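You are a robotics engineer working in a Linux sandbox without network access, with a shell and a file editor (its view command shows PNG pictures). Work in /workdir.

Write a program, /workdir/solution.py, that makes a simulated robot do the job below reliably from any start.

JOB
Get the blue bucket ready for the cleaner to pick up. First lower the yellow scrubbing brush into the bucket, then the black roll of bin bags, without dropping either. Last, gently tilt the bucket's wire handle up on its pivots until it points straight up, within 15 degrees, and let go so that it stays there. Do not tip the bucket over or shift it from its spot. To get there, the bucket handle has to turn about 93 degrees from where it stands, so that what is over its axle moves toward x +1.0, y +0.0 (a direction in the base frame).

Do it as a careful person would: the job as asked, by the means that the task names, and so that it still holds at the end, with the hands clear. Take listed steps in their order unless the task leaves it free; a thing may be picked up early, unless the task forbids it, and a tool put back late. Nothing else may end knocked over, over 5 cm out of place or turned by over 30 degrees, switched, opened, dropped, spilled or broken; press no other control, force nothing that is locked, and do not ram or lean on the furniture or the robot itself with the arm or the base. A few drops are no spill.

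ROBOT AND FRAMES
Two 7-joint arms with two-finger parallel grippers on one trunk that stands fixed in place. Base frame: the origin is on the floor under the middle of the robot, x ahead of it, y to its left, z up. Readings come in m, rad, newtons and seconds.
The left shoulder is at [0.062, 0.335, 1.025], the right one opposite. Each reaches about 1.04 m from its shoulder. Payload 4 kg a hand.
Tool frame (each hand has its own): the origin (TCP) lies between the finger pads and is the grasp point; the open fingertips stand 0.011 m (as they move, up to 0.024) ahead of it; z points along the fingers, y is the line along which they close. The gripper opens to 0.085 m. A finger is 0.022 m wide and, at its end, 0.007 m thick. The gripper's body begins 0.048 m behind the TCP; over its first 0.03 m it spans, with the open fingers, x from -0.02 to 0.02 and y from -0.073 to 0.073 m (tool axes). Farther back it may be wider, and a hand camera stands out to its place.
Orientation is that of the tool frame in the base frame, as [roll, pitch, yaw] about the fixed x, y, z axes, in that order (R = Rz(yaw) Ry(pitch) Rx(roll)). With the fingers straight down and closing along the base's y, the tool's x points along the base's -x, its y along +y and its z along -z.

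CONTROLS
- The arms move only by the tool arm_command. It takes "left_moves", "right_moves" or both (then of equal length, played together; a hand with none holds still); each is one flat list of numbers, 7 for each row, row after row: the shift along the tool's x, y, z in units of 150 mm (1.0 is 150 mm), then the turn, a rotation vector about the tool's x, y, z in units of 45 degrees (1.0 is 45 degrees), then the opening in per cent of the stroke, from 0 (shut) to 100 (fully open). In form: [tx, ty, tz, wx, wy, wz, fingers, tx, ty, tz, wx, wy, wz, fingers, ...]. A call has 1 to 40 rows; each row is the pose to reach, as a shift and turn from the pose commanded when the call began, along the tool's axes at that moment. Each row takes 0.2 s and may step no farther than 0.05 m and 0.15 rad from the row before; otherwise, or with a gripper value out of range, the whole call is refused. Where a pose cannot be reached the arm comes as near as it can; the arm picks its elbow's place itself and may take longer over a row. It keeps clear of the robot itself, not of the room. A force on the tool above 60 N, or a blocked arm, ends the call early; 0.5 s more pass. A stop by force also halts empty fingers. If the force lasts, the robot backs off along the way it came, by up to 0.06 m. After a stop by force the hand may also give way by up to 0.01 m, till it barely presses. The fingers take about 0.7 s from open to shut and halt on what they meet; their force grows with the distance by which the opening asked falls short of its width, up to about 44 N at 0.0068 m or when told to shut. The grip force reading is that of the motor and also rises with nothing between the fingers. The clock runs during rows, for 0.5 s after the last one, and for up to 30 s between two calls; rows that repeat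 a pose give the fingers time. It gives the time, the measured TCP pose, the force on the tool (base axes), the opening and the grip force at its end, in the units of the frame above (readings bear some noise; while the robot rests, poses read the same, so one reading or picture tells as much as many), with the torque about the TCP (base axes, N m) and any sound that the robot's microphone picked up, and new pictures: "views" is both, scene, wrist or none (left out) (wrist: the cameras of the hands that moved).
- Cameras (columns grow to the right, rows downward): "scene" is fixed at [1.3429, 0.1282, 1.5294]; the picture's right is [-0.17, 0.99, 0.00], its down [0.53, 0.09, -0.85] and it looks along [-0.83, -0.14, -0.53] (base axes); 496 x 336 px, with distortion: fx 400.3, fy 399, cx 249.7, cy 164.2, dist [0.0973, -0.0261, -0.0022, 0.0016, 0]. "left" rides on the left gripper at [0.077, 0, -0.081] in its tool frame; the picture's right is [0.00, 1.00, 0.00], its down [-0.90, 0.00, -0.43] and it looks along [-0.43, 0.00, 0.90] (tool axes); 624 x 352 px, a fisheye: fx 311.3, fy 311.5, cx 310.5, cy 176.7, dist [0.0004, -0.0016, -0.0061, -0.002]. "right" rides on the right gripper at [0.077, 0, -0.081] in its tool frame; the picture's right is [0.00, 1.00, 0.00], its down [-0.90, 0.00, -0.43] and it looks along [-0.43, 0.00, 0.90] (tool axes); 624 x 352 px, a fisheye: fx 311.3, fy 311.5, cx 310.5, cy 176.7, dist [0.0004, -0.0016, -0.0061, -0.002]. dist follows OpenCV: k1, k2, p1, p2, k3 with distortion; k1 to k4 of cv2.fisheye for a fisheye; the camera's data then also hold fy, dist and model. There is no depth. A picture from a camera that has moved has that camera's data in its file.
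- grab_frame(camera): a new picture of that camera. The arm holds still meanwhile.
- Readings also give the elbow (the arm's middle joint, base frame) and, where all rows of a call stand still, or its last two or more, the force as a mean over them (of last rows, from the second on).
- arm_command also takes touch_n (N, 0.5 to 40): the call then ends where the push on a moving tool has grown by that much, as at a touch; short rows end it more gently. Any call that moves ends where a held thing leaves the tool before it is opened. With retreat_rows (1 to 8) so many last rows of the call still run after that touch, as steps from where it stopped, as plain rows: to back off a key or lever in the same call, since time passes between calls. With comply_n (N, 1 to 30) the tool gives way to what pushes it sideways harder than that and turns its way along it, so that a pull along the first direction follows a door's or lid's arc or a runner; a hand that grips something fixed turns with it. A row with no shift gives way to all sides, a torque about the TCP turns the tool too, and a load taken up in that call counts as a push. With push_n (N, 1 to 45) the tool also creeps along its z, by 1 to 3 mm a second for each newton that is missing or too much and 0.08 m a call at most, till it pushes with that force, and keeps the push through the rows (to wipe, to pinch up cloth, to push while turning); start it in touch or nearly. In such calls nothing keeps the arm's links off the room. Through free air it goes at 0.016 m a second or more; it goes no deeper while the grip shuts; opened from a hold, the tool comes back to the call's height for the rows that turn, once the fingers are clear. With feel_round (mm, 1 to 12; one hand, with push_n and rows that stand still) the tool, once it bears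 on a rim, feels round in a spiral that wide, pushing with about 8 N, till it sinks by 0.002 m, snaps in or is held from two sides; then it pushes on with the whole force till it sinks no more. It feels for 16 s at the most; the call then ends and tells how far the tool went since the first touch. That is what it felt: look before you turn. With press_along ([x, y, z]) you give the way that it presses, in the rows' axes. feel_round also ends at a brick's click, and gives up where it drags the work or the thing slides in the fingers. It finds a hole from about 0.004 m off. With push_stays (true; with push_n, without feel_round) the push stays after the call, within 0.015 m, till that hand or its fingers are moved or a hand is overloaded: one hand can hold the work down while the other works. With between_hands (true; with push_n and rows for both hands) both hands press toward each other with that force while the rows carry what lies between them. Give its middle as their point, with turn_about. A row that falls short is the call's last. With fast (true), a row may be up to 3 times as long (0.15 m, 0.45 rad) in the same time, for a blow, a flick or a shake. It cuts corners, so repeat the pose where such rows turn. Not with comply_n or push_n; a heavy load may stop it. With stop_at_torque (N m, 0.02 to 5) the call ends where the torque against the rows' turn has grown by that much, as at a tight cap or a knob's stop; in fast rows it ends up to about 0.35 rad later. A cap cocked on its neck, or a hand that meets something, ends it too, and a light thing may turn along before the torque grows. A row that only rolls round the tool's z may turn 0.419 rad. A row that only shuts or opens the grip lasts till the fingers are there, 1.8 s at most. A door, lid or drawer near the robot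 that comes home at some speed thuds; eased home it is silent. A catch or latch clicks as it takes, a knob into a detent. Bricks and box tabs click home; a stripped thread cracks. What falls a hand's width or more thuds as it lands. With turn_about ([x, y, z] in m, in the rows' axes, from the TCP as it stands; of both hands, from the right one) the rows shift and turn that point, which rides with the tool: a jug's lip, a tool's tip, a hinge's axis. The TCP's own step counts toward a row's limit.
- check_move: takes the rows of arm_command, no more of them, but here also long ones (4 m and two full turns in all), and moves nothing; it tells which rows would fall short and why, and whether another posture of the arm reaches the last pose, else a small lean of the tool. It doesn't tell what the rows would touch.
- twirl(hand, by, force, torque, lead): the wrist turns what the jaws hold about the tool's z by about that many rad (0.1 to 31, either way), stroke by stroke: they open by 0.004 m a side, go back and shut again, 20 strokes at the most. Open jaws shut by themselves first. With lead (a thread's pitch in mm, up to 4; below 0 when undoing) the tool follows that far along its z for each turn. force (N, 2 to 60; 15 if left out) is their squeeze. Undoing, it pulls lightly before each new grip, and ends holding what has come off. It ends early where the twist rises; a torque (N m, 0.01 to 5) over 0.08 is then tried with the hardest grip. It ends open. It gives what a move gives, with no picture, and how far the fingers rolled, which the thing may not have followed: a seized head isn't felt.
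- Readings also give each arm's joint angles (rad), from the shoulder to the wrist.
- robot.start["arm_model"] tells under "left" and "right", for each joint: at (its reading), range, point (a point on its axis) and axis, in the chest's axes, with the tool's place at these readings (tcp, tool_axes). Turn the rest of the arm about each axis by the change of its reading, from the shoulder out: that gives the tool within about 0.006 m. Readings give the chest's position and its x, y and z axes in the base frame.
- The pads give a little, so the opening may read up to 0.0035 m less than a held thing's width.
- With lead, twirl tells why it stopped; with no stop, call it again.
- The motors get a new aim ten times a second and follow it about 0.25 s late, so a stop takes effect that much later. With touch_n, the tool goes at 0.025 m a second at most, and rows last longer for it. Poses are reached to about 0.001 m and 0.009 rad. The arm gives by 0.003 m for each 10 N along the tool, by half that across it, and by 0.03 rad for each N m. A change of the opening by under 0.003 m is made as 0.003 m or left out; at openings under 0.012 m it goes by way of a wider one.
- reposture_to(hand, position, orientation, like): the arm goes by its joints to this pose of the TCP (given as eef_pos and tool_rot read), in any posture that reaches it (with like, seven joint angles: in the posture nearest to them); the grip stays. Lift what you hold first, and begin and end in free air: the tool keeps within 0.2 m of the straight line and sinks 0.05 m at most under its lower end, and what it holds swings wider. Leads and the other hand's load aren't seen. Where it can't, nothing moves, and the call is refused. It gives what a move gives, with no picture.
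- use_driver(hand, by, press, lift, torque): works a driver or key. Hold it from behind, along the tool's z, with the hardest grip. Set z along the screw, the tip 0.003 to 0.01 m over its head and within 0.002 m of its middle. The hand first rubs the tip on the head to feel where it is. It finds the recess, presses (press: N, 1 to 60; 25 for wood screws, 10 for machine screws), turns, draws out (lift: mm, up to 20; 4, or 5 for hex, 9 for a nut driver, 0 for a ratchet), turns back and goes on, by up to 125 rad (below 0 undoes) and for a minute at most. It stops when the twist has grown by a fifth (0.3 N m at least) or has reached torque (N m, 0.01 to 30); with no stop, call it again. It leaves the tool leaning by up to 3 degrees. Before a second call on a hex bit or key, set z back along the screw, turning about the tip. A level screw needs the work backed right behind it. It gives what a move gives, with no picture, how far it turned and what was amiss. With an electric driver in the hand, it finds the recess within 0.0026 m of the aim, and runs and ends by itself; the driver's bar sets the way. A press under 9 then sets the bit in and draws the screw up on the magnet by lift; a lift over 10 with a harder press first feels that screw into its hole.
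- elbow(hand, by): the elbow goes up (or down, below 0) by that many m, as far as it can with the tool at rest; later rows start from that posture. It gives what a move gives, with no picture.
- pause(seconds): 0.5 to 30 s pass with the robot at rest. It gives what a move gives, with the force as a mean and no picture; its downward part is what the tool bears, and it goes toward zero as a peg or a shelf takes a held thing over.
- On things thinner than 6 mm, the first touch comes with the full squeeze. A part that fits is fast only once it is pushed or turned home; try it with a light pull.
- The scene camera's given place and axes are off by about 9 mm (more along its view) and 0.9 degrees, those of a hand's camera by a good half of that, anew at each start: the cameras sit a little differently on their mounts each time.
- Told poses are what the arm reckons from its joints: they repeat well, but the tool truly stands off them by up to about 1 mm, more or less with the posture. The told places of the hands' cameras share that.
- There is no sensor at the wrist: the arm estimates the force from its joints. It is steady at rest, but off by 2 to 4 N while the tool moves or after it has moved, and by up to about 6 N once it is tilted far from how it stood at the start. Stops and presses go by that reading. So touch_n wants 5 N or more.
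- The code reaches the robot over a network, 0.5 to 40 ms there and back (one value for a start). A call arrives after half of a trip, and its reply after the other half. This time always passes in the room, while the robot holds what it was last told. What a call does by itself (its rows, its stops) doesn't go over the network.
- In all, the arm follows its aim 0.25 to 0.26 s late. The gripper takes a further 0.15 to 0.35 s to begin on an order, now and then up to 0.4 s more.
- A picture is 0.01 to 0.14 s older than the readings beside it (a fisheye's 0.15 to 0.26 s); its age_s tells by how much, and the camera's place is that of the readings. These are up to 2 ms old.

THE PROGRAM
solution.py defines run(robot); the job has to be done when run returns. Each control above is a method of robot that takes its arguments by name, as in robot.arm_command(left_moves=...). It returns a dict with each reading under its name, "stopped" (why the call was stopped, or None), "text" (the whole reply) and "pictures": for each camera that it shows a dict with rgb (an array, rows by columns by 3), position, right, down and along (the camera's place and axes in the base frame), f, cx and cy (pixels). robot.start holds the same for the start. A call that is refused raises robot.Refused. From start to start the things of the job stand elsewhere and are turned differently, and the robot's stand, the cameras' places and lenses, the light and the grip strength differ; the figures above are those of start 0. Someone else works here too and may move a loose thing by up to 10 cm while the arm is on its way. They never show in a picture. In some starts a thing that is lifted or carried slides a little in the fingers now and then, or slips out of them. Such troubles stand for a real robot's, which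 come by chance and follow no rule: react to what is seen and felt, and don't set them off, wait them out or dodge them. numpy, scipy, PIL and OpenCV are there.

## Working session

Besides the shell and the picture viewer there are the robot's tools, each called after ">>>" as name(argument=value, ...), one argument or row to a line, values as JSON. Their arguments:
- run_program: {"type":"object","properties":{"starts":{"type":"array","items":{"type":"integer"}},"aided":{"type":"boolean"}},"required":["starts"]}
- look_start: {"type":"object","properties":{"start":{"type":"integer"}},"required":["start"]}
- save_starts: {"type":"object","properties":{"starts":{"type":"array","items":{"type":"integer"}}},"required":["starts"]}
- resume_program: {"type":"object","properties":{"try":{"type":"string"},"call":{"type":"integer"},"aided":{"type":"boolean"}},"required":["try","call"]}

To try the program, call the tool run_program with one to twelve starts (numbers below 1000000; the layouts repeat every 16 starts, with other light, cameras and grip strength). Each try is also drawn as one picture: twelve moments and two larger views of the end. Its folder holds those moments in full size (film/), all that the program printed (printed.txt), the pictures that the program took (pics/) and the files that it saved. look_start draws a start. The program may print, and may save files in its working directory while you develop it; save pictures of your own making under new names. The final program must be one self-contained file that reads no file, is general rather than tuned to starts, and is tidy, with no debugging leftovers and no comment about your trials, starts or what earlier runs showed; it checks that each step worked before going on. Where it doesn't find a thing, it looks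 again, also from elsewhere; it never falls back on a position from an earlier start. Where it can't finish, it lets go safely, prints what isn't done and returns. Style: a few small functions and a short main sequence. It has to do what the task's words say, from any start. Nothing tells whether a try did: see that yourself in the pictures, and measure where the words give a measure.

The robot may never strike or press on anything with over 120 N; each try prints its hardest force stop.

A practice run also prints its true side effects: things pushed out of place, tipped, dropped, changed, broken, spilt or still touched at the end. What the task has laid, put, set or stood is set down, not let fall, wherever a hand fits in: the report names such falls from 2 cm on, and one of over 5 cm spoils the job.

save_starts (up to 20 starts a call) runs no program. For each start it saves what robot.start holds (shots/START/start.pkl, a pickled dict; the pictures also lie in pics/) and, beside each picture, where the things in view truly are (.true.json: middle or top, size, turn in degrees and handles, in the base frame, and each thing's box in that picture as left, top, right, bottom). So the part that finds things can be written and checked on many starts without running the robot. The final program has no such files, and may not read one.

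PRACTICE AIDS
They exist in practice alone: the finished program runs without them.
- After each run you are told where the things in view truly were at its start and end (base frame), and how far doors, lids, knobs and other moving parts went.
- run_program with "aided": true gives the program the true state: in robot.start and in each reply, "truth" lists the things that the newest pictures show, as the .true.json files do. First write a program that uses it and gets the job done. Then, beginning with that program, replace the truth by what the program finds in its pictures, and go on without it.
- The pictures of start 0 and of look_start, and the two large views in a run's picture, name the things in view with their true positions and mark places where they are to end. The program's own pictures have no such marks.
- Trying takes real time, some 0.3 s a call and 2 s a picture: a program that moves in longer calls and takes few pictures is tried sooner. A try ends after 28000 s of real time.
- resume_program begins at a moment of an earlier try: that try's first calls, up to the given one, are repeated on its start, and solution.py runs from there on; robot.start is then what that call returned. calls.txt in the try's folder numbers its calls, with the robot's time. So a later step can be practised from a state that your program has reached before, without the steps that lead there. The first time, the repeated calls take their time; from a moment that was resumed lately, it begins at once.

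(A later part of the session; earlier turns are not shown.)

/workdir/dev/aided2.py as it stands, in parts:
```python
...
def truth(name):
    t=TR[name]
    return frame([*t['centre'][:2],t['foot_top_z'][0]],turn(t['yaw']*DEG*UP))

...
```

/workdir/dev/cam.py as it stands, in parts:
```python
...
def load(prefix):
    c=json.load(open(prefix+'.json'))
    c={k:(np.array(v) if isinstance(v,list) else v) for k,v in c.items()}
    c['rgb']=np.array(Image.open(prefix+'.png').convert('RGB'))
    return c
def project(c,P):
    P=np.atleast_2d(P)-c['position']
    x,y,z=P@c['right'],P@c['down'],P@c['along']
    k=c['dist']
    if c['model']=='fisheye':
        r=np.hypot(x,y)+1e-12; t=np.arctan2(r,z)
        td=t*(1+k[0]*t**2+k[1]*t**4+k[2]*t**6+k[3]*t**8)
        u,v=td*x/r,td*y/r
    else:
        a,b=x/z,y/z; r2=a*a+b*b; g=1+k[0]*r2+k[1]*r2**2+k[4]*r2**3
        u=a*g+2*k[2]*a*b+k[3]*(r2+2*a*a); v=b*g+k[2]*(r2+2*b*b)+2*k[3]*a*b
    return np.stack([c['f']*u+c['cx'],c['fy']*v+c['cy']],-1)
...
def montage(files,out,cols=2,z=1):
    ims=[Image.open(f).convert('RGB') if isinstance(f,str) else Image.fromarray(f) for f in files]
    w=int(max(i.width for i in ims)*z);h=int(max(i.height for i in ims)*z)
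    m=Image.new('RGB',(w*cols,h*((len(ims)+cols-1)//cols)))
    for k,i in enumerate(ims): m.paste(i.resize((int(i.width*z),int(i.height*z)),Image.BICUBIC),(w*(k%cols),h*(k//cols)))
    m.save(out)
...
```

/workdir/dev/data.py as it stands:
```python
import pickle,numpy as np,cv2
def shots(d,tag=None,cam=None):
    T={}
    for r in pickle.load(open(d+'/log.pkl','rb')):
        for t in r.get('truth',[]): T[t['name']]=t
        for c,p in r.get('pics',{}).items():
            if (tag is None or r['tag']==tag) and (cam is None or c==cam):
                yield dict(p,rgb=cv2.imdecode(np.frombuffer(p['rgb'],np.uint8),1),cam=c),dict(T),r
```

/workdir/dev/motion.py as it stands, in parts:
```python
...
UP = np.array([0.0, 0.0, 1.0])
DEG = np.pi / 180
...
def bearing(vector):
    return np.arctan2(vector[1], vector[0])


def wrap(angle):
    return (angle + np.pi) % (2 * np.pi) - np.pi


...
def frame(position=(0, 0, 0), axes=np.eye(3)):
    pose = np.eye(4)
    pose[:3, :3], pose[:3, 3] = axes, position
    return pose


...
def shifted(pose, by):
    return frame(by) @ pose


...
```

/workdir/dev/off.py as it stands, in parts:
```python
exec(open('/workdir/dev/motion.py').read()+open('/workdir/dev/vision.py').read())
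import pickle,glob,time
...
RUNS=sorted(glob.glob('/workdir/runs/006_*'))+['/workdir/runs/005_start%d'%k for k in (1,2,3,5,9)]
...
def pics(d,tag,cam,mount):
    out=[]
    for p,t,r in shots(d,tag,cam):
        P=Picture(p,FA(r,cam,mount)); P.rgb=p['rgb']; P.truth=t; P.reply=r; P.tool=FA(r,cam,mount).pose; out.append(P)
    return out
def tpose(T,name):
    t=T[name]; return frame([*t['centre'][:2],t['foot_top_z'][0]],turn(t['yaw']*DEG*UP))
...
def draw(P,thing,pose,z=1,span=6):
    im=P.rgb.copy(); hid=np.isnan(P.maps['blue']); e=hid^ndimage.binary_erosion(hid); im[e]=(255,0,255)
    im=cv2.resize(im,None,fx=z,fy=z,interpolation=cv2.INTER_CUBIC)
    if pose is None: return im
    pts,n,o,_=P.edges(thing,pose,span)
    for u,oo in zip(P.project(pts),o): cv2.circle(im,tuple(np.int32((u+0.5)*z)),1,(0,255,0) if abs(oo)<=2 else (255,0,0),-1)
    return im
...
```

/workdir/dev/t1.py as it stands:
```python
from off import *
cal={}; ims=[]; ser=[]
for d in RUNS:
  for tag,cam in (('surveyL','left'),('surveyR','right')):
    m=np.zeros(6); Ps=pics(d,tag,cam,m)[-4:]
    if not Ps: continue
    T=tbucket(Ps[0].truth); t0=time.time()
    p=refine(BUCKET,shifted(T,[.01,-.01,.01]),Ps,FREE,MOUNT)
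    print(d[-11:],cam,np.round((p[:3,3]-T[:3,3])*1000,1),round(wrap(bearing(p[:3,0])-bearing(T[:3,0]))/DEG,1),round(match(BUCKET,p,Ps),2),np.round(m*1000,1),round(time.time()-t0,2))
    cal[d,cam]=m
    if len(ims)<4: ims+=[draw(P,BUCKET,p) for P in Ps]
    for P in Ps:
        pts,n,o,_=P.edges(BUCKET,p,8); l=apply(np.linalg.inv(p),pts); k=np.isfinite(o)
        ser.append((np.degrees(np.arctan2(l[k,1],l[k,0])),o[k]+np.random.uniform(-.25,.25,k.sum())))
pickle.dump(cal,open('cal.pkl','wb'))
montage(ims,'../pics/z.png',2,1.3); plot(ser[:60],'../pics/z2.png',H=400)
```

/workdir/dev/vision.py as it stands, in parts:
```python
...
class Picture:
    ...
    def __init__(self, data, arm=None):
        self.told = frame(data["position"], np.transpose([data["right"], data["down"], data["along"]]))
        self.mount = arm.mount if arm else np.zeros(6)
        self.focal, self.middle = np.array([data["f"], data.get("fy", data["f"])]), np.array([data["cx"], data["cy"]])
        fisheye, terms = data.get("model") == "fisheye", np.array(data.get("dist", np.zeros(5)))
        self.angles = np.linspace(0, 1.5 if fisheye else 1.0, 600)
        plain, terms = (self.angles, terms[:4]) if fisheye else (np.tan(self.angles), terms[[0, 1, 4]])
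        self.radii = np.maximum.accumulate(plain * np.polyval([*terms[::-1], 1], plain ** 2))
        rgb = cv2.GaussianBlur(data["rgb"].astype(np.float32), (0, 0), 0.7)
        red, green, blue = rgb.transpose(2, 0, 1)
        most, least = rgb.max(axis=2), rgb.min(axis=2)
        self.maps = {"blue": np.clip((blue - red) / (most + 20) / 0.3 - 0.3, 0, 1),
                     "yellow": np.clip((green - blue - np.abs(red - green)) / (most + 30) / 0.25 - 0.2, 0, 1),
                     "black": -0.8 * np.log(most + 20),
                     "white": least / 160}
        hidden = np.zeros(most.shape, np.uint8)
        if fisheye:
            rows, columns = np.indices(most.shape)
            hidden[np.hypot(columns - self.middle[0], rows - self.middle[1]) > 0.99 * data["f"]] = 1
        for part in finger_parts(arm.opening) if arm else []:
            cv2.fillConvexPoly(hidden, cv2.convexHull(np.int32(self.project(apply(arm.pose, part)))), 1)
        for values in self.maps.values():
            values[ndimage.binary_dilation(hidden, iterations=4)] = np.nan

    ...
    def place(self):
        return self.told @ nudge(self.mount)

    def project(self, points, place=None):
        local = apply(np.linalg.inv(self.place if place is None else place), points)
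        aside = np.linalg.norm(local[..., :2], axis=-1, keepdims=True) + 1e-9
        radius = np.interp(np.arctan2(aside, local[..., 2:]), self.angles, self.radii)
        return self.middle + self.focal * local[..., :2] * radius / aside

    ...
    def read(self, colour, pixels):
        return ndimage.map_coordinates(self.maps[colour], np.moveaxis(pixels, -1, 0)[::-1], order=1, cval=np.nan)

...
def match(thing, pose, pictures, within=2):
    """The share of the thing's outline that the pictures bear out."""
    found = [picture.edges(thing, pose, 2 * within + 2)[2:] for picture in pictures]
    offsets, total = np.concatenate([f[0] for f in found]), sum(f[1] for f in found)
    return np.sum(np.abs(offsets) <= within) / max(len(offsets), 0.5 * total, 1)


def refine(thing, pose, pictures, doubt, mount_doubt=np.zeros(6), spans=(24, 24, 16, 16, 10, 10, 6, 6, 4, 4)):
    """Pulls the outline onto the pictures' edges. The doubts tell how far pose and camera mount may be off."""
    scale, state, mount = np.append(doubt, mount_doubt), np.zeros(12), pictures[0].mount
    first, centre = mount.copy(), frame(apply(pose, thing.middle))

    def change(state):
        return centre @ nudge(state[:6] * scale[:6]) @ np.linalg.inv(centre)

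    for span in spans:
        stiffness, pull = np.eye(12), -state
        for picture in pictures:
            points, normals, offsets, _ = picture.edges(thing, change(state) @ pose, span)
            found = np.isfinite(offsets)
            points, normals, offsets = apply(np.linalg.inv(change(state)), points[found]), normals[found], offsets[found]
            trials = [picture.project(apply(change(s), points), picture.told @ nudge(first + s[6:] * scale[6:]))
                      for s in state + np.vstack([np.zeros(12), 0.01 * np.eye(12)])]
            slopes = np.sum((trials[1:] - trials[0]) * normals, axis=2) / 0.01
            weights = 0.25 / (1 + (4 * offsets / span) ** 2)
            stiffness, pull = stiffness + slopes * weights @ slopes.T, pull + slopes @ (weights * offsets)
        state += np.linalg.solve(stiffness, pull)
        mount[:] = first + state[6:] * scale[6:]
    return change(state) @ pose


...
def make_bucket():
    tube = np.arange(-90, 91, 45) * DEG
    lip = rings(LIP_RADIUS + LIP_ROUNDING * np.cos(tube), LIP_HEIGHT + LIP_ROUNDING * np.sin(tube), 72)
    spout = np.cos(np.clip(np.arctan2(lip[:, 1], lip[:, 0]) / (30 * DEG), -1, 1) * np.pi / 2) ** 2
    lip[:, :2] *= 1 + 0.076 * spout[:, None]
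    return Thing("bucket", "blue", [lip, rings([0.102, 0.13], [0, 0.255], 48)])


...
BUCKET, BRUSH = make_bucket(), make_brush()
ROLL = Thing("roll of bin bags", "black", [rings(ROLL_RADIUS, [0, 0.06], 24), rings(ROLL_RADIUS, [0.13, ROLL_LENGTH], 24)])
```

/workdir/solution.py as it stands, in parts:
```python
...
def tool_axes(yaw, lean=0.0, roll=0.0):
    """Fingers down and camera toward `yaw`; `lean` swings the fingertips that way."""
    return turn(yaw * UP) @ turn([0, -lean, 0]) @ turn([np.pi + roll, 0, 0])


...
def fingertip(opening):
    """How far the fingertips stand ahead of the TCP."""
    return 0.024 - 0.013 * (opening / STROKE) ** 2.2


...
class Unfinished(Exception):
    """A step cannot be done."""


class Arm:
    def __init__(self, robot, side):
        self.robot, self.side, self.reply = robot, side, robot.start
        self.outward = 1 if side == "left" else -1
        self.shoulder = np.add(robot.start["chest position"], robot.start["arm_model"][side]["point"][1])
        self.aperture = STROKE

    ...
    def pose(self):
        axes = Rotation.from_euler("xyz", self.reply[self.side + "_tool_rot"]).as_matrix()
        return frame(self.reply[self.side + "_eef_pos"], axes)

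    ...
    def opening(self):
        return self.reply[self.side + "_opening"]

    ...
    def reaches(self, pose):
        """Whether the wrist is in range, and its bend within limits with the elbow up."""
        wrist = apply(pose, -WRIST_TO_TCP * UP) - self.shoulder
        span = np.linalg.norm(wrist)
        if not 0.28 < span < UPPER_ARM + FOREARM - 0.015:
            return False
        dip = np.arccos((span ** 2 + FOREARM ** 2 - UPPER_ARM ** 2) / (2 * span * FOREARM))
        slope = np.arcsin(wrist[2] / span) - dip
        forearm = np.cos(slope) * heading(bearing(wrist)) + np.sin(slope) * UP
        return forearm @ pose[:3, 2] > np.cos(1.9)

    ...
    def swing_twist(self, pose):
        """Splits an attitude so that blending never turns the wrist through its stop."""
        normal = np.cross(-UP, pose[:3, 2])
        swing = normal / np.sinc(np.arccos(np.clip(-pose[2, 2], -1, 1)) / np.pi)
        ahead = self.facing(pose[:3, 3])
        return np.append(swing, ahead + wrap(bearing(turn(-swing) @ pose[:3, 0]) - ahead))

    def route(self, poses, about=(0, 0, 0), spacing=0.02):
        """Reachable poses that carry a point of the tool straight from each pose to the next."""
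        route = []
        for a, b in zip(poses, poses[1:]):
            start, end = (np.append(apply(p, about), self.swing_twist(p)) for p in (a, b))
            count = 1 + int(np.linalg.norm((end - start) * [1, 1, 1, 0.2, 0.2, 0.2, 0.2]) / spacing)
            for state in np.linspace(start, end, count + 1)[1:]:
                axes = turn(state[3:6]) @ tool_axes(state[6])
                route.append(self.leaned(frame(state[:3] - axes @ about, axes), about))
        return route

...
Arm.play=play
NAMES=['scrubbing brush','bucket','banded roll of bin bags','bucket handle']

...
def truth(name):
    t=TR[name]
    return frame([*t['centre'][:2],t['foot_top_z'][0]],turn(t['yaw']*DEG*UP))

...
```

View /workdir/pics/z.png

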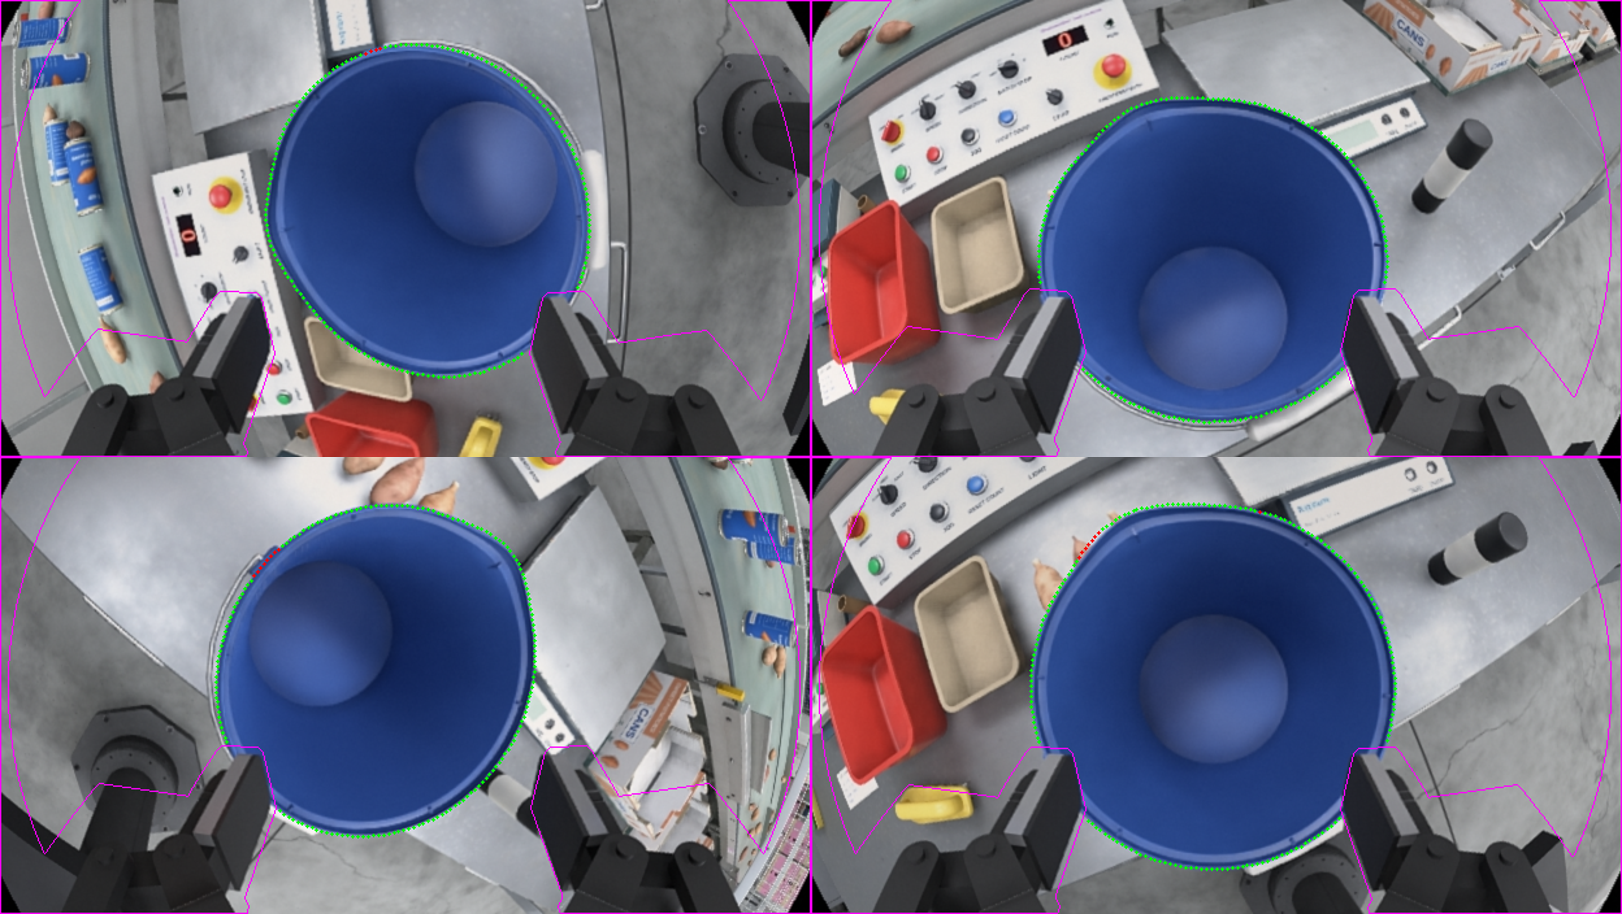

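View /workdir/pics/z2.png

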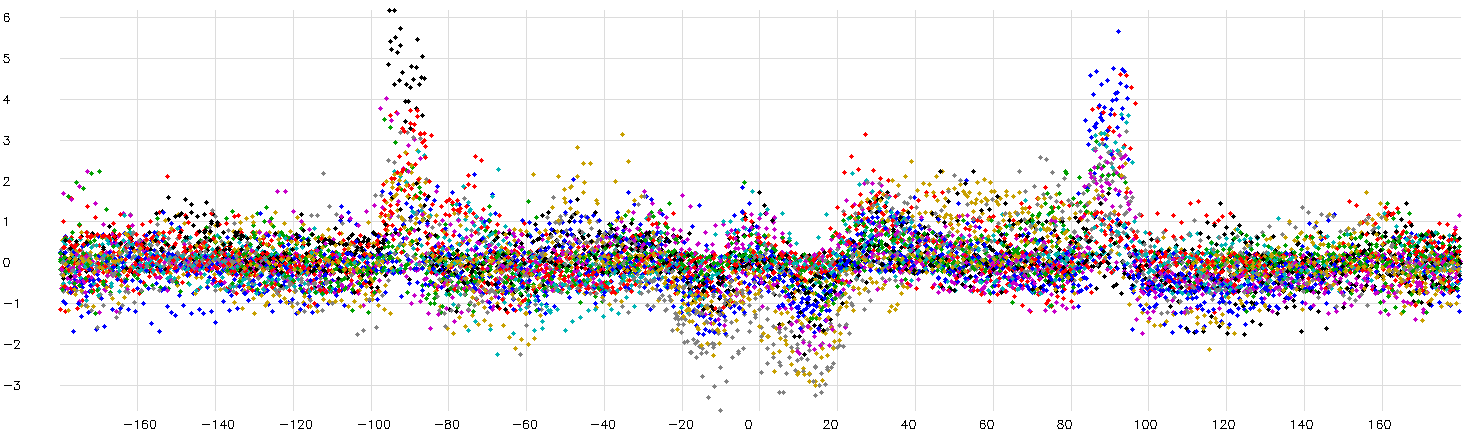

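```bash
cd /workdir/dev; python3 - <<'E'
s=open('vision.py').read()
s=s.replace('np.clip((blue - red) / (most + 20) / 0.3 - 0.3, 0, 1)','(blue - red) / 70')
s=s.replace("spout = np.cos(np.clip(np.arctan2(lip[:, 1], lip[:, 0]) / (30 * DEG), -1, 1) * np.pi / 2) ** 2","spout = np.exp(-(np.arctan2(lip[:, 1], lip[:, 0]) / (14 * DEG)) ** 2)")
open('vision.py','w').write(s)
s=open('t1.py').read()
s=s.replace("    print(d[-11:]","    ERR.append([*(p[:3,3]-T[:3,3])*1000,wrap(bearing(p[:3,0])-bearing(T[:3,0]))/DEG,match(BUCKET,p,Ps),*m*1000])\n    if 0: print(d[-11:]").replace("cal={};","ERR=[];cal={};")
s+="\nERR=np.array(ERR); print(ERR.mean(0),ERR.std(0),abs(ERR).max(0),sep='\\n')\n"
open('t1.py','w').write(s)
E
python3 t1.py; sed -i 's/weights = 0.25 \//weights = 1 \//' vision.py; python3 t1.py
```

```text
[ 0.523  -0.6164 -0.0028  0.4912  0.9886 -0.3089 -0.5919  3.8186 -3.6978  3.1393 -0.5257]
[0.9089 0.9404 1.5644 0.4525 0.0031 2.9057 2.5509 4.0664 4.9155 6.3802 4.3372]
[ 2.408   2.9661  4.0426  1.3502  0.9917  7.3463  9.4266 14.8185 15.067  16.701   9.1738]
[ 0.585  -0.6171 -0.1058  0.5048  0.9886 -0.6659 -1.1003  3.9511 -5.0357  4.1584 -0.9771]
[0.9451 0.9494 1.6241 0.5347 0.0029 3.2668 2.8673 4.197  6.1563 8.3238 7.8783]
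[ 2.4446  2.9321  4.0753  1.5731  0.9917  7.9723 11.0711 15.3007 18.9009 22.4674 17.6252]
```

View /workdir/pics/z2.png

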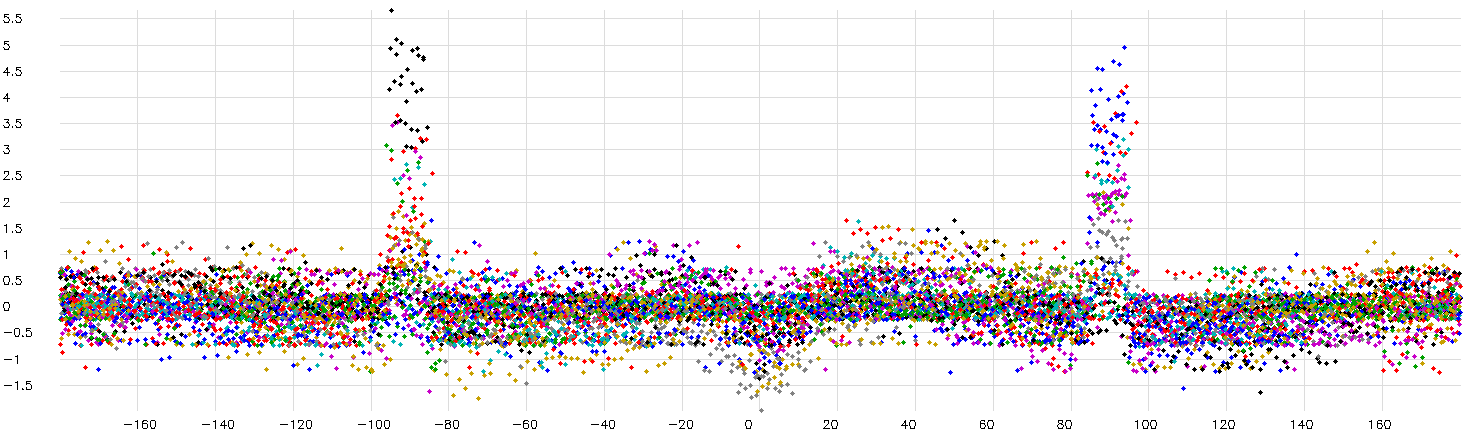

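```bash
cd /workdir/dev; sed -i 's/weights = 1 \//weights = 0.5 \//' vision.py; python3 t1.py; cat > t2.py <<'E'
from off import *
cal=pickle.load(open('cal.pkl','rb')); ims=[]; E={}
for d in RUNS:
    Ps=pics(d,'brush','left',cal[d,'left'])
    for k,P in enumerate(Ps):
        T=tpose(P.truth,'scrubbing brush')
        p=refine(BRUSH,shifted(T,[.004,-.004,0]),[P],np.array([.03,.03,.003,0,0,.3]))
        k=k if k<2 else (3 if k==len(Ps)-1 else 2)
        l=np.linalg.inv(T)@p
        E.setdefault(k,[]).append([*l[:3,3]*1000,bearing(l[:3,0])/DEG,match(BRUSH,p,[P])])
        if d[-2:] in ('t4','t7','14') and k>0: ims.append(draw(P,BRUSH,p,2,8)[100:,374:874])
for k,v in E.items(): print(k,np.median(v,0),np.std(v,0),np.abs(v).max(0),np.min(v,0)[-1])
montage(ims,'../pics/z.png',3,0.8)
E
python3 t2.py
```

```text
[ 0.5648 -0.6148 -0.0736  0.4895  0.9887 -0.5269 -0.9064  3.9085 -4.5176  3.7609 -0.7343]
[0.9267 0.946  1.6002 0.486  0.0029 3.1004 2.7231 4.1541 5.6872 7.5271 6.3238]
[ 2.3669  2.9477  4.0457  1.4557  0.9917  7.7391 10.3007 15.1546 17.668  20.1742 13.7531]
0 [ 1.7288  0.064  -5.3662  0.0385  1.    ] [1.0626 1.3937 1.1403 0.5135 0.0076] [3.5093 3.1811 6.5556 1.0687 1.    ] 0.971830985915493
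1 [ 1.2402 -0.0224 -6.4378 -0.0247  0.9818] [0.7674 1.3183 1.3103 0.5018 0.0132] [2.7566 2.8198 8.1307 1.1254 1.    ] 0.9555555555555556
2 [ 1.8318 -0.1421 -6.5268 -0.0109  0.9776] [5.0352 5.5917 2.0265 0.457  0.203 ] [16.954  21.9932  9.7178  1.0837  0.9929] 0.0
3 [ 1.3646 -0.1172 -6.5219  0.0553  0.9259] [0.9937 1.2604 1.4214 0.5301 0.0269] [2.7584 2.2588 8.519  1.2247 0.9692] 0.8705035971223022
```

View /workdir/pics/z.png

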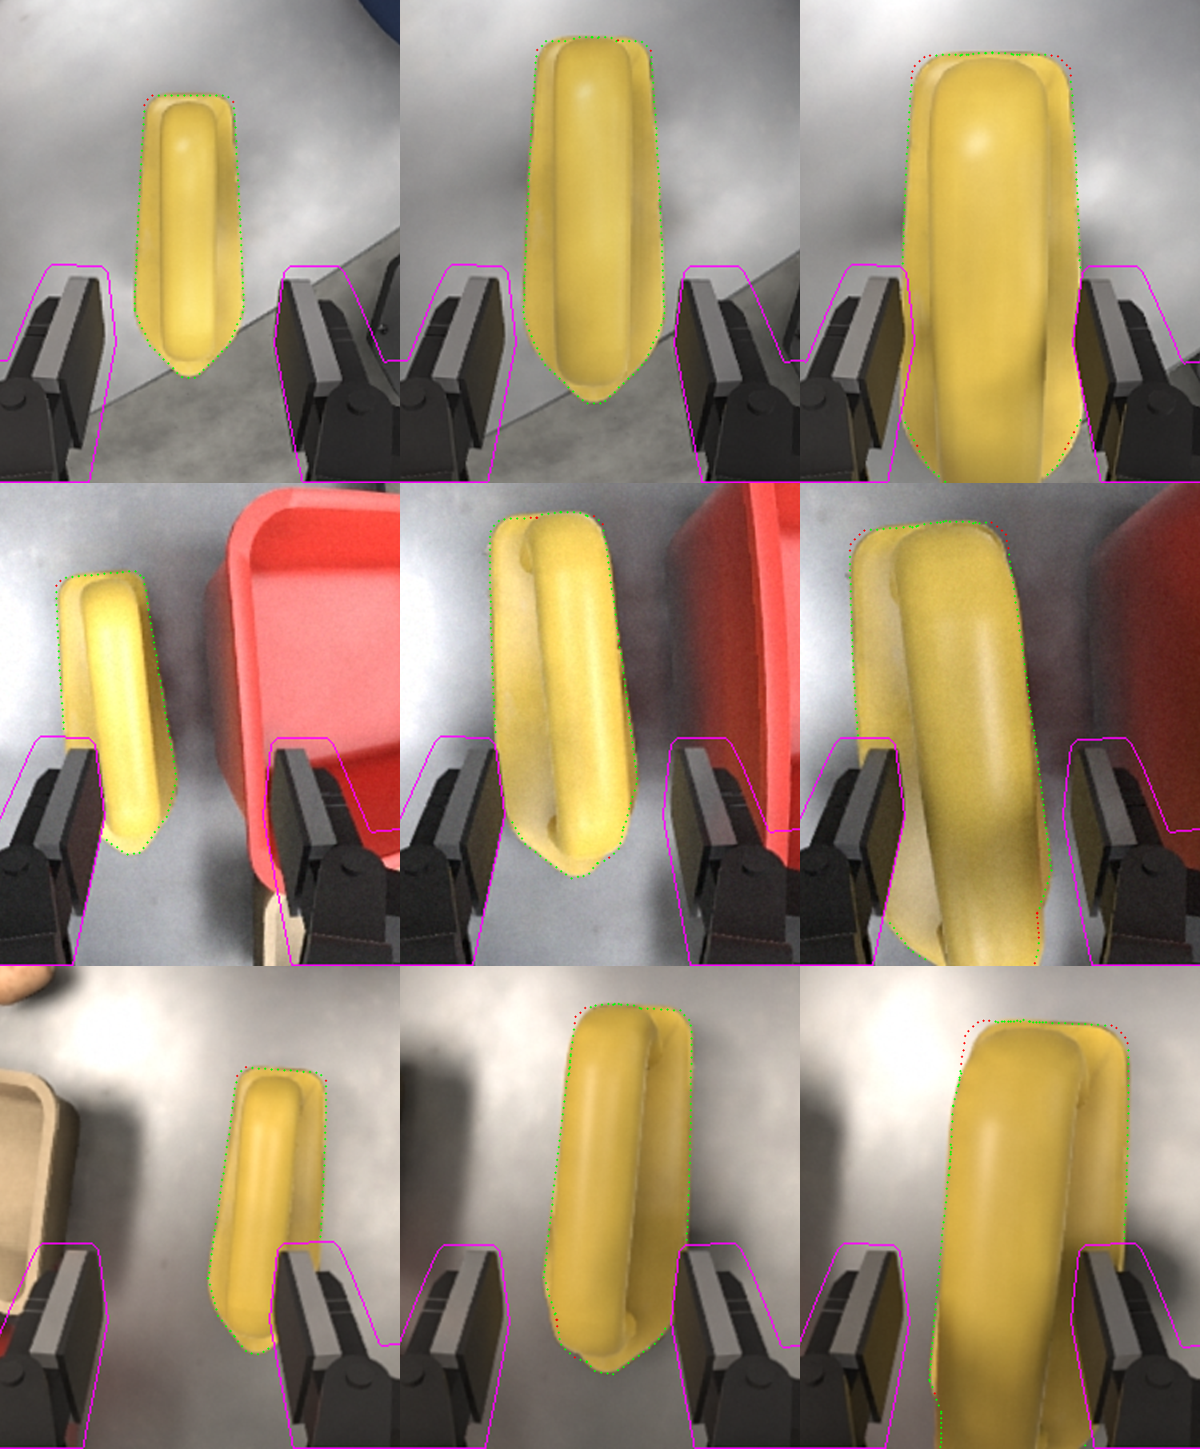

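```bash
cd /workdir/dev; cat > t3.py <<'E'
from off import *
cal=pickle.load(open('cal.pkl','rb')); ims=[]; E={}
for d in RUNS:
    Ps=pics(d,'roll','right',cal[d,'right'])+pics(d,'carryright','right',cal[d,'right'])
    for k,P in enumerate(Ps):
        t=P.truth['banded roll of bin bags']
        T=frame(np.array(t['centre'])-0.095*UP)
        p=refine(ROLL,shifted(T,[.003,-.003,0]),[P],np.array([.03,.03,.003,0,0,0]))
        l=np.linalg.inv(T)@p
        E.setdefault(k,[]).append([*l[:3,3]*1000,match(ROLL,p,[P])])
        if d[-2:] in ('t4','t7') and k in (0,1,2,3,4,6,7,10): ims.append(draw(P,ROLL,p,2,8)[:,374:874])
for k,v in E.items(): print(k,np.median(v,0),np.std(v,0),np.abs(v).max(0),np.min(v,0)[-1])
montage(ims,'../pics/z.png',8,0.48)
P=pics(RUNS[0],'surveyL','left',cal[RUNS[0],'left'])[-3]
T=tpose(P.truth,'banded roll of bin bags'); n=P.place[:3,3]-T[:3,3]; n[2]=0; n/=np.linalg.norm(n)
h=np.arange(0,.2,.005); print(np.c_[h,P.read('white',P.project(T[:3,3]+n*.026+h[:,None]*UP))].T.round(2))
E
python3 t3.py
```

```text
0 [ 0.3974 -1.2232 -3.0336  0.7692] [1.953  1.1899 1.3725 0.0778] [5.6195 2.3494 3.8428 0.8704] 0.5384615384615384
1 [ 1.3983 -0.0657 -0.7567  0.7167] [1.124  1.8994 0.55   0.0398] [3.8388 4.372  2.3093 0.7903] 0.6557377049180327
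2 [ 2.1815  0.2378 -6.7722  0.8222] [0.9378 1.3383 2.1854 0.1057] [3.6799 2.6753 8.5333 0.8764] 0.4222222222222222
3 [ 1.0463 -0.0859 -7.3462  1.    ] [0.881  1.2463 2.0078 0.0291] [ 2.5926  2.5087 11.5903  1.    ] 0.8941176470588236
4 [ 0.7383 -0.1565 -6.5038  1.    ] [1.2331 1.5511 1.7579 0.0554] [ 2.533   3.4044 10.6631  1.    ] 0.8111111111111111
5 [ 1.1673 -0.0369 -5.4127  0.5479] [1.2742 1.4941 2.5999 0.1085] [2.6807 2.8225 7.6991 0.705 ] 0.32679738562091504
6 [ 0.2327  0.241  -4.3241  0.5352] [2.0967 1.4067 3.2715 0.1292] [5.8844 2.8813 6.8546 0.7034] 0.28205128205128205
7 [ 0.4912 -0.7875 -4.4727  0.443 ] [3.3975 3.1458 3.073  0.171 ] [6.7861 7.6246 7.9778 0.6617] 0.09565217391304348
8 [ 0.451   2.1845 -3.8719  0.4173] [3.3127 1.6782 2.9489 0.1315] [9.4554 3.8045 7.4541 0.6187] 0.19230769230769232
9 [ 0.6506  1.1999 -4.7341  0.4507] [2.0617 1.3747 2.6365 0.1328] [4.3316 4.1256 6.8221 0.6522] 0.2597402597402597
10 [ -3.0552 -13.6308   0.0915   0.2424] [3.4378 9.5535 0.0555 0.0402] [11.8729 22.5413  0.1485  0.3243] 0.18181818181818182
[[0.   0.   0.01 0.02 0.02 0.02 0.03 0.04 0.04 0.04 0.05 0.06 0.06 0.06 0.07 0.08 0.08 0.08 0.09 0.1  0.1  0.1  0.11 0.12 0.12 0.12 0.13 0.14 0.14 0.14 0.15 0.16 0.16 0.16 0.17 0.18 0.18 0.18 0.19
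  0.2 ]
 [0.38 0.15 0.13 0.14 0.14 0.14 0.15 0.16 0.16 0.17 0.5  0.86 0.9  0.9  0.9  0.92 0.94 0.95 0.95 0.96 0.95 0.96 0.96 0.96 0.97 0.98 0.79 0.26 0.18 0.18 0.18 0.19 0.18 0.17 0.17 0.18 0.18 0.36 0.6
  0.63]]
```

View /workdir/pics/z.png

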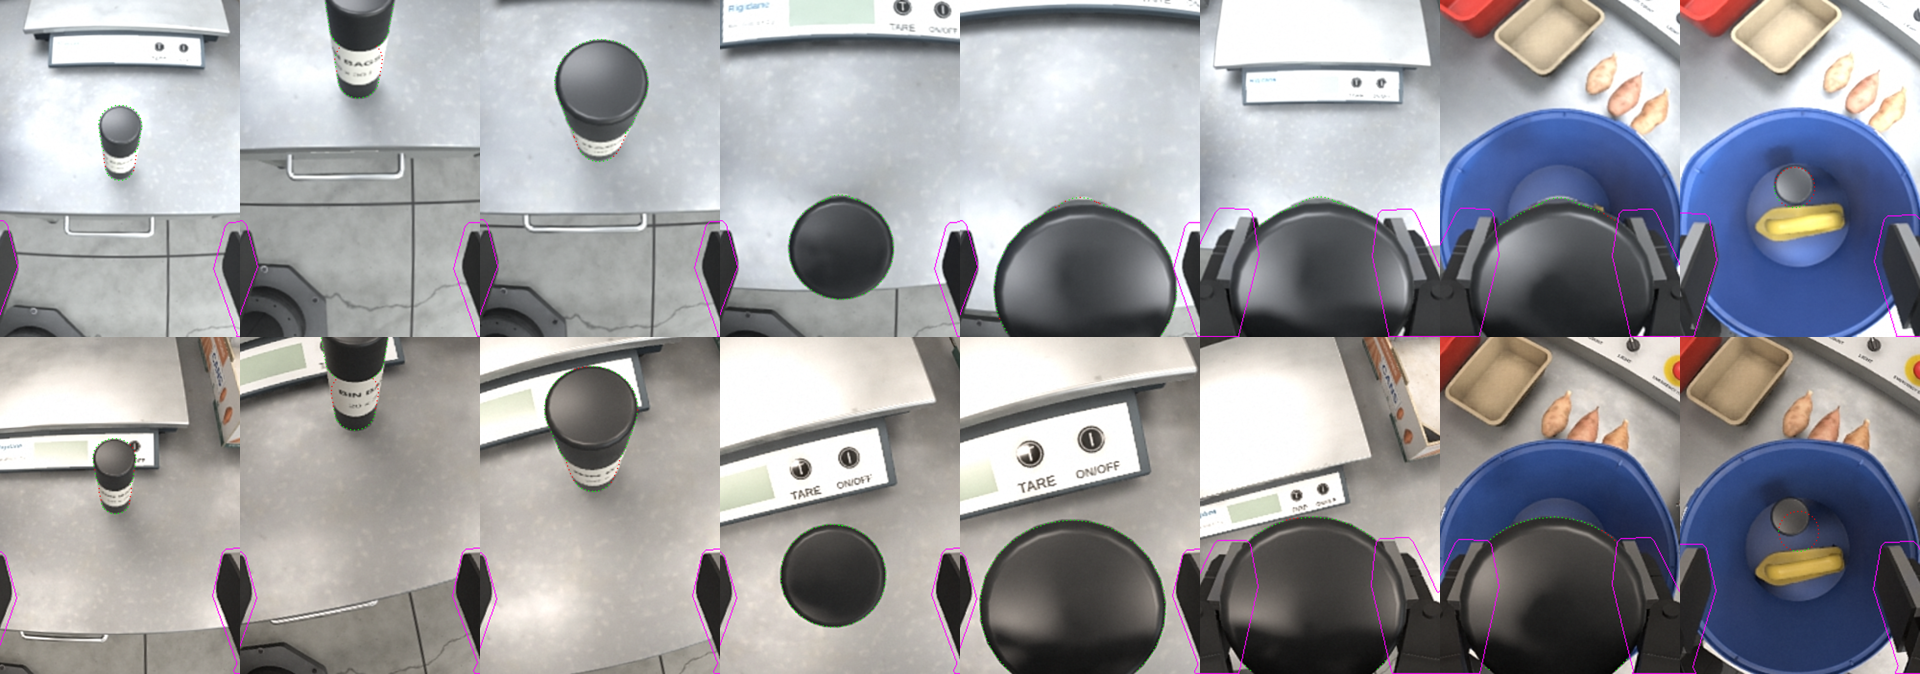

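```bash
cd /workdir/dev; cat > main.py <<'E'
"""Lowers the brush and then the roll of bin bags into the bucket, and stands the bucket's handle up."""
import itertools

import cv2
import numpy as np
from scipy import ndimage
from scipy.spatial import ConvexHull
from scipy.spatial.transform import Rotation

UP = np.array([0.0, 0.0, 1.0])
DEG = np.pi / 180

# Sizes in metres; heights are over the counter.
BUCKET_TOP, BUCKET_FLOOR, FLOOR_RADIUS, MOUTH_RADIUS = 0.265, 0.004, 0.100, 0.128
PIVOT_HEIGHT, HANDLE_RADIUS, GRIP_RADIUS, GRIP_LENGTH = 0.245, 0.146, 0.0095, 0.082
ROLL_RADIUS, ROLL_LENGTH, BAND_WIDTH = 0.026, 0.190, 0.082
UPPER_ARM, FOREARM, WRIST_TO_TCP, STROKE = 0.421, 0.314, 0.310, 0.085
CAMERA_AT, CAMERA_ALONG = np.array([0.077, 0, -0.081]), np.array([-0.43, 0, 0.9])

# How far a shift (m) and a turn (rad) may be off before a fit.
ANY_HEIGHT = np.array([0.03, 0.03, 0.03, 0, 0, 0.3])
ON_COUNTER = np.array([0.03, 0.03, 0.0005, 0, 0, 0.3])
CAMERA_MOUNT = np.array([0.004, 0.004, 0.004, 0.007, 0.007, 0.007])


class Unfinished(Exception):
    """A step cannot be done."""


# ---------------------------------------------------------------- geometry

def heading(angle):
    return np.array([np.cos(angle), np.sin(angle), 0.0])


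def bearing(vector):
    return np.arctan2(vector[1], vector[0])


def wrap(angle):
    return (angle + np.pi) % (2 * np.pi) - np.pi


def unit(vectors):
    return vectors / (np.linalg.norm(vectors, axis=-1, keepdims=True) + 1e-12)


def turn(vector):
    return Rotation.from_rotvec(vector).as_matrix()


def frame(position=(0, 0, 0), axes=np.eye(3)):
    pose = np.eye(4)
    pose[:3, :3], pose[:3, 3] = axes, position
    return pose


def nudge(six):
    return frame(six[:3], turn(six[3:]))


def apply(pose, points):
    return np.asarray(points) @ pose[:3, :3].T + pose[:3, 3]


def shifted(pose, by):
    return frame(by) @ pose


def raised(pose, height):
    return shifted(pose, max(height - pose[2, 3], 0) * UP)


def tool_axes(yaw, lean=0.0, roll=0.0):
    """Fingers down and camera toward `yaw`; `lean` swings the fingertips that way."""
    return turn(yaw * UP) @ turn([0, -lean, 0]) @ turn([np.pi + roll, 0, 0])


def box_edges(x, y, z):
    corners = np.array(list(itertools.product(x, y, z)))
    return np.vstack([np.linspace(a, b, 2 + int(np.linalg.norm(b - a) / 0.02))
                      for a, b in itertools.combinations(corners, 2) if np.sum(a != b) == 1])


def rings(radii, heights, count=24):
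    around = np.array([heading(a) for a in np.arange(count) * 2 * np.pi / count])
    return np.vstack([r * around + h * UP for r, h in np.broadcast(radii, heights)])


def fingertip(opening):
    """How far the fingertips stand ahead of the TCP."""
    return 0.024 - 0.013 * (opening / STROKE) ** 2.2


def finger_parts(opening):
    half = opening / 2
    finger = [box_edges((-0.011, 0.011), (half, half + 0.012), (-0.025, fingertip(opening))),
              box_edges((-0.02, 0.02), (half + 0.005, half + 0.033), (-0.05, -0.024)),
              box_edges((-0.01, 0.01), (0.02, 0.066 + 0.1 * opening), (-0.095, -0.052))]
    return finger + [part * (1, -1, 1) for part in finger]


def hand_outline(opening):
    plug = box_edges((-0.055, -0.03), (-0.02, 0.02), (-0.122, -0.083))
    camera = box_edges((0.066, 0.1), (-0.014, 0.014), (-0.115, -0.081))
    module = box_edges((0.04, 0.08), (-0.046, 0.046), (-0.162, -0.138))
    wrist = rings(0.04, -np.arange(0.1, 0.28, 0.02), 12)
    return np.vstack([*finger_parts(opening), plug, camera, module, wrist])


# ---------------------------------------------------------------- pictures

class Picture:
    """A camera's picture, as maps of how blue, yellow, black and white each pixel is."""

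    def __init__(self, data, arm=None):
        self.told = frame(data["position"], np.transpose([data["right"], data["down"], data["along"]]))
        self.mount = arm.mount if arm else np.zeros(6)
        self.focal, self.middle = np.array([data["f"], data.get("fy", data["f"])]), np.array([data["cx"], data["cy"]])
        fisheye, terms = data.get("model") == "fisheye", np.array(data.get("dist", np.zeros(5)))
        self.angles = np.linspace(0, 1.5 if fisheye else 1.0, 600)
        plain, terms = (self.angles, terms[:4]) if fisheye else (np.tan(self.angles), terms[[0, 1, 4]])
        self.radii = np.maximum.accumulate(plain * np.polyval([*terms[::-1], 1], plain ** 2))

        red, green, blue = cv2.GaussianBlur(data["rgb"].astype(np.float32), (0, 0), 0.7).transpose(2, 0, 1)
        self.maps = {"blue": (blue - red) / 70,
                     "yellow": np.maximum(green - blue - np.abs(red - green), 0) / 70,
                     "black": -0.8 * np.log(np.maximum(red, blue) + 20),
                     "white": np.minimum(red, blue) / 160}
        rows, columns = np.indices(red.shape)
        hidden = np.uint8(fisheye & (np.hypot(columns - data["cx"], rows - data["cy"]) > 0.99 * data["f"]))
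        for part in finger_parts(arm.opening) if arm else []:
            cv2.fillConvexPoly(hidden, self.shadow(apply(arm.pose, part)), 1)
        self.hidden = ndimage.binary_dilation(hidden, iterations=4)
        for values in self.maps.values():
            values[self.hidden] = np.nan

    @property
    def place(self):
        return self.told @ nudge(self.mount)

    def project(self, points, place=None):
        local = apply(np.linalg.inv(self.place if place is None else place), points)
        angle = np.arctan2(np.hypot(local[..., :1], local[..., 1:2]), local[..., 2:])
        return self.middle + self.focal * unit(local[..., :2]) * np.interp(angle, self.angles, self.radii)

    def ray(self, pixel):
        flat = (pixel - self.middle) / self.focal
        angle = np.interp(np.linalg.norm(flat), self.radii, self.angles)
        return self.place[:3, :3] @ (np.sin(angle) * heading(bearing(flat)) + np.cos(angle) * UP)

    def shadow(self, points):
        return cv2.convexHull(np.int32(self.project(points)))

    def read(self, colour, pixels):
        return ndimage.map_coordinates(self.maps[colour], np.moveaxis(pixels, -1, 0)[::-1], order=1, cval=np.nan)

    def silhouette(self, parts, blanks):
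        """Points on the joint outline of convex parts, and the outward directions there in the picture."""
        def flatten(points):
            local = apply(np.linalg.inv(self.place), points)
            return local / np.maximum(local[:, 2:], 0.01)

        hulls = [ConvexHull(flatten(part)[:, :2], qhull_options="QJ") for part in parts + blanks]
        pairs = []
        for part, hull in zip(parts, hulls):
            loop = part[np.append(hull.vertices, hull.vertices[0])]
            marks = np.append(0, np.cumsum(np.linalg.norm(np.diff(self.project(loop), axis=0), axis=1) + 1e-3))
            at = np.arange(0, marks[-1], 4)[:, None] + (0, 0.5)
            pairs.append(np.stack([np.interp(at, marks, coordinate) for coordinate in loop.T], axis=-1))
        pairs = np.vstack(pairs)
        pairs = pairs[np.all([(flatten(pairs[:, 0]) @ h.equations.T).max(axis=1) > -0.002 for h in hulls], axis=0)]
        along = unit(self.project(pairs[:, 1]) - self.project(pairs[:, 0]))
        return pairs[:, 0], along[:, ::-1] * (1, -1)

    def edges(self, thing, pose, span):
        """Outline points, their normals, and how many pixels outward the thing's colour really ends.

        That is infinite where no edge is near, and NaN where the point is out of sight."""
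        points, normals = self.silhouette(*([apply(pose, p) for p in parts] for parts in (thing.parts, thing.blanks)))
        steps = np.arange(-span - 3, span + 3.1, 0.5)
        profile = self.read(thing.colour, self.project(points)[:, None] + steps[:, None] * normals[:, None])
        drop = sum(np.roll(profile, k, axis=1) - np.roll(profile, -k, axis=1) for k in (1, 3, 6))[:, 6:-6] / 3
        steps = steps[6:-6]
        best = np.argmax(np.nan_to_num(drop) * (1 - 0.4 * np.abs(steps) / span), axis=1)
        offsets = np.where(drop[np.arange(len(best)), best] > 0.2, steps[best], np.inf)
        return points, normals, np.where(np.isnan(drop[:, 2 * span]), np.nan, offsets)


def match(thing, pose, pictures, within=2):
    """The share of the thing's outline that the pictures bear out."""
    offsets = np.concatenate([picture.edges(thing, pose, 2 * within + 2)[2] for picture in pictures])
    return np.sum(np.abs(offsets) <= within) / max(np.sum(~np.isnan(offsets)), 0.45 * len(offsets), 1)


def refine(thing, pose, pictures, doubt, mount_doubt=np.zeros(6), widest=24):
    """Pulls the thing's outline onto the pictures' edges; with `mount_doubt` it corrects the camera's mount too."""
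    scale, state, mount = np.append(doubt, mount_doubt), np.zeros(12), pictures[0].mount
    first, centre = mount.copy(), frame(apply(pose, thing.middle))

    def change(state):
        return centre @ nudge(state[:6] * doubt) @ np.linalg.inv(centre)

    for span in np.geomspace(widest, 4, 10).astype(int):
        stiffness, pull = np.eye(12), -state
        for picture in pictures:
            points, normals, offsets = picture.edges(thing, change(state) @ pose, span)
            points, normals, offsets = (values[np.isfinite(offsets)] for values in (points, normals, offsets))
            points = apply(np.linalg.inv(change(state)), points)
            trials = [picture.project(apply(change(s), points), picture.told @ nudge(first + s[6:] * scale[6:]))
                      for s in state + np.vstack([np.zeros(12), 0.01 * np.eye(12)])]
            slopes = np.sum((trials[1:] - trials[0]) * normals, axis=2) / 0.01
            weights = 0.5 / (1 + (4 * offsets / span) ** 2)
            stiffness, pull = stiffness + slopes * weights @ slopes.T, pull + slopes @ (weights * offsets)
        state += np.linalg.solve(stiffness, pull)
        mount[:] = first + state[6:] * scale[6:]
    return change(state) @ pose


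# ---------------------------------------------------------------- things

class Thing:
    """A rigid thing made of convex parts of one colour, and blank ones of another. Its origin is at its foot."""

    name, colour, turns, view_aside = "", "", [0.0], 0.0

    def __init__(self, parts, blanks=()):
        self.parts, self.blanks, self.pose = list(parts), list(blanks), None
        self.points = np.vstack(self.parts + self.blanks)
        self.middle = (self.points.min(axis=0) + self.points.max(axis=0)) / 2

    @property
    def foot(self):
        return self.pose[:3, 3]

    def guesses(self, picture, levels):
        """For the largest patches of the thing's colour, the standing poses that cover them best."""
        labels, _ = ndimage.label(picture.maps[self.colour] > 0.35)
        areas = np.bincount(labels.ravel())[1:]
        for index in np.argsort(-areas)[:min(3, np.sum(areas > 80))]:
            patch = ndimage.binary_fill_holes(labels == index + 1)
            ray, eye = picture.ray(np.argwhere(patch).mean(axis=0)[::-1]), picture.place[:3, 3]
            poses = [frame(eye + ray * (level + self.middle[2] - eye[2]) / ray[2] - self.middle[2] * UP, turn(a * UP))
                     for level in levels for a in self.turns if ray[2] < -0.1 and level + self.middle[2] < eye[2]]
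            yield from sorted(poses, key=lambda pose: -self.overlap(pose, picture, patch))[:4]

    def overlap(self, pose, picture, patch):
        drawn = np.zeros(patch.shape, np.uint8)
        cv2.fillConvexPoly(drawn, picture.shadow(apply(pose, self.points)), 1)
        drawn = (drawn > 0) & ~picture.hidden
        return np.sum(drawn & patch) / np.sum(drawn | patch)

    def locate(self, picture, levels):
        """The best match in a picture, and its pose, for a thing that stands at one of these levels."""
        doubt = ON_COUNTER if len(levels) == 1 else ANY_HEIGHT
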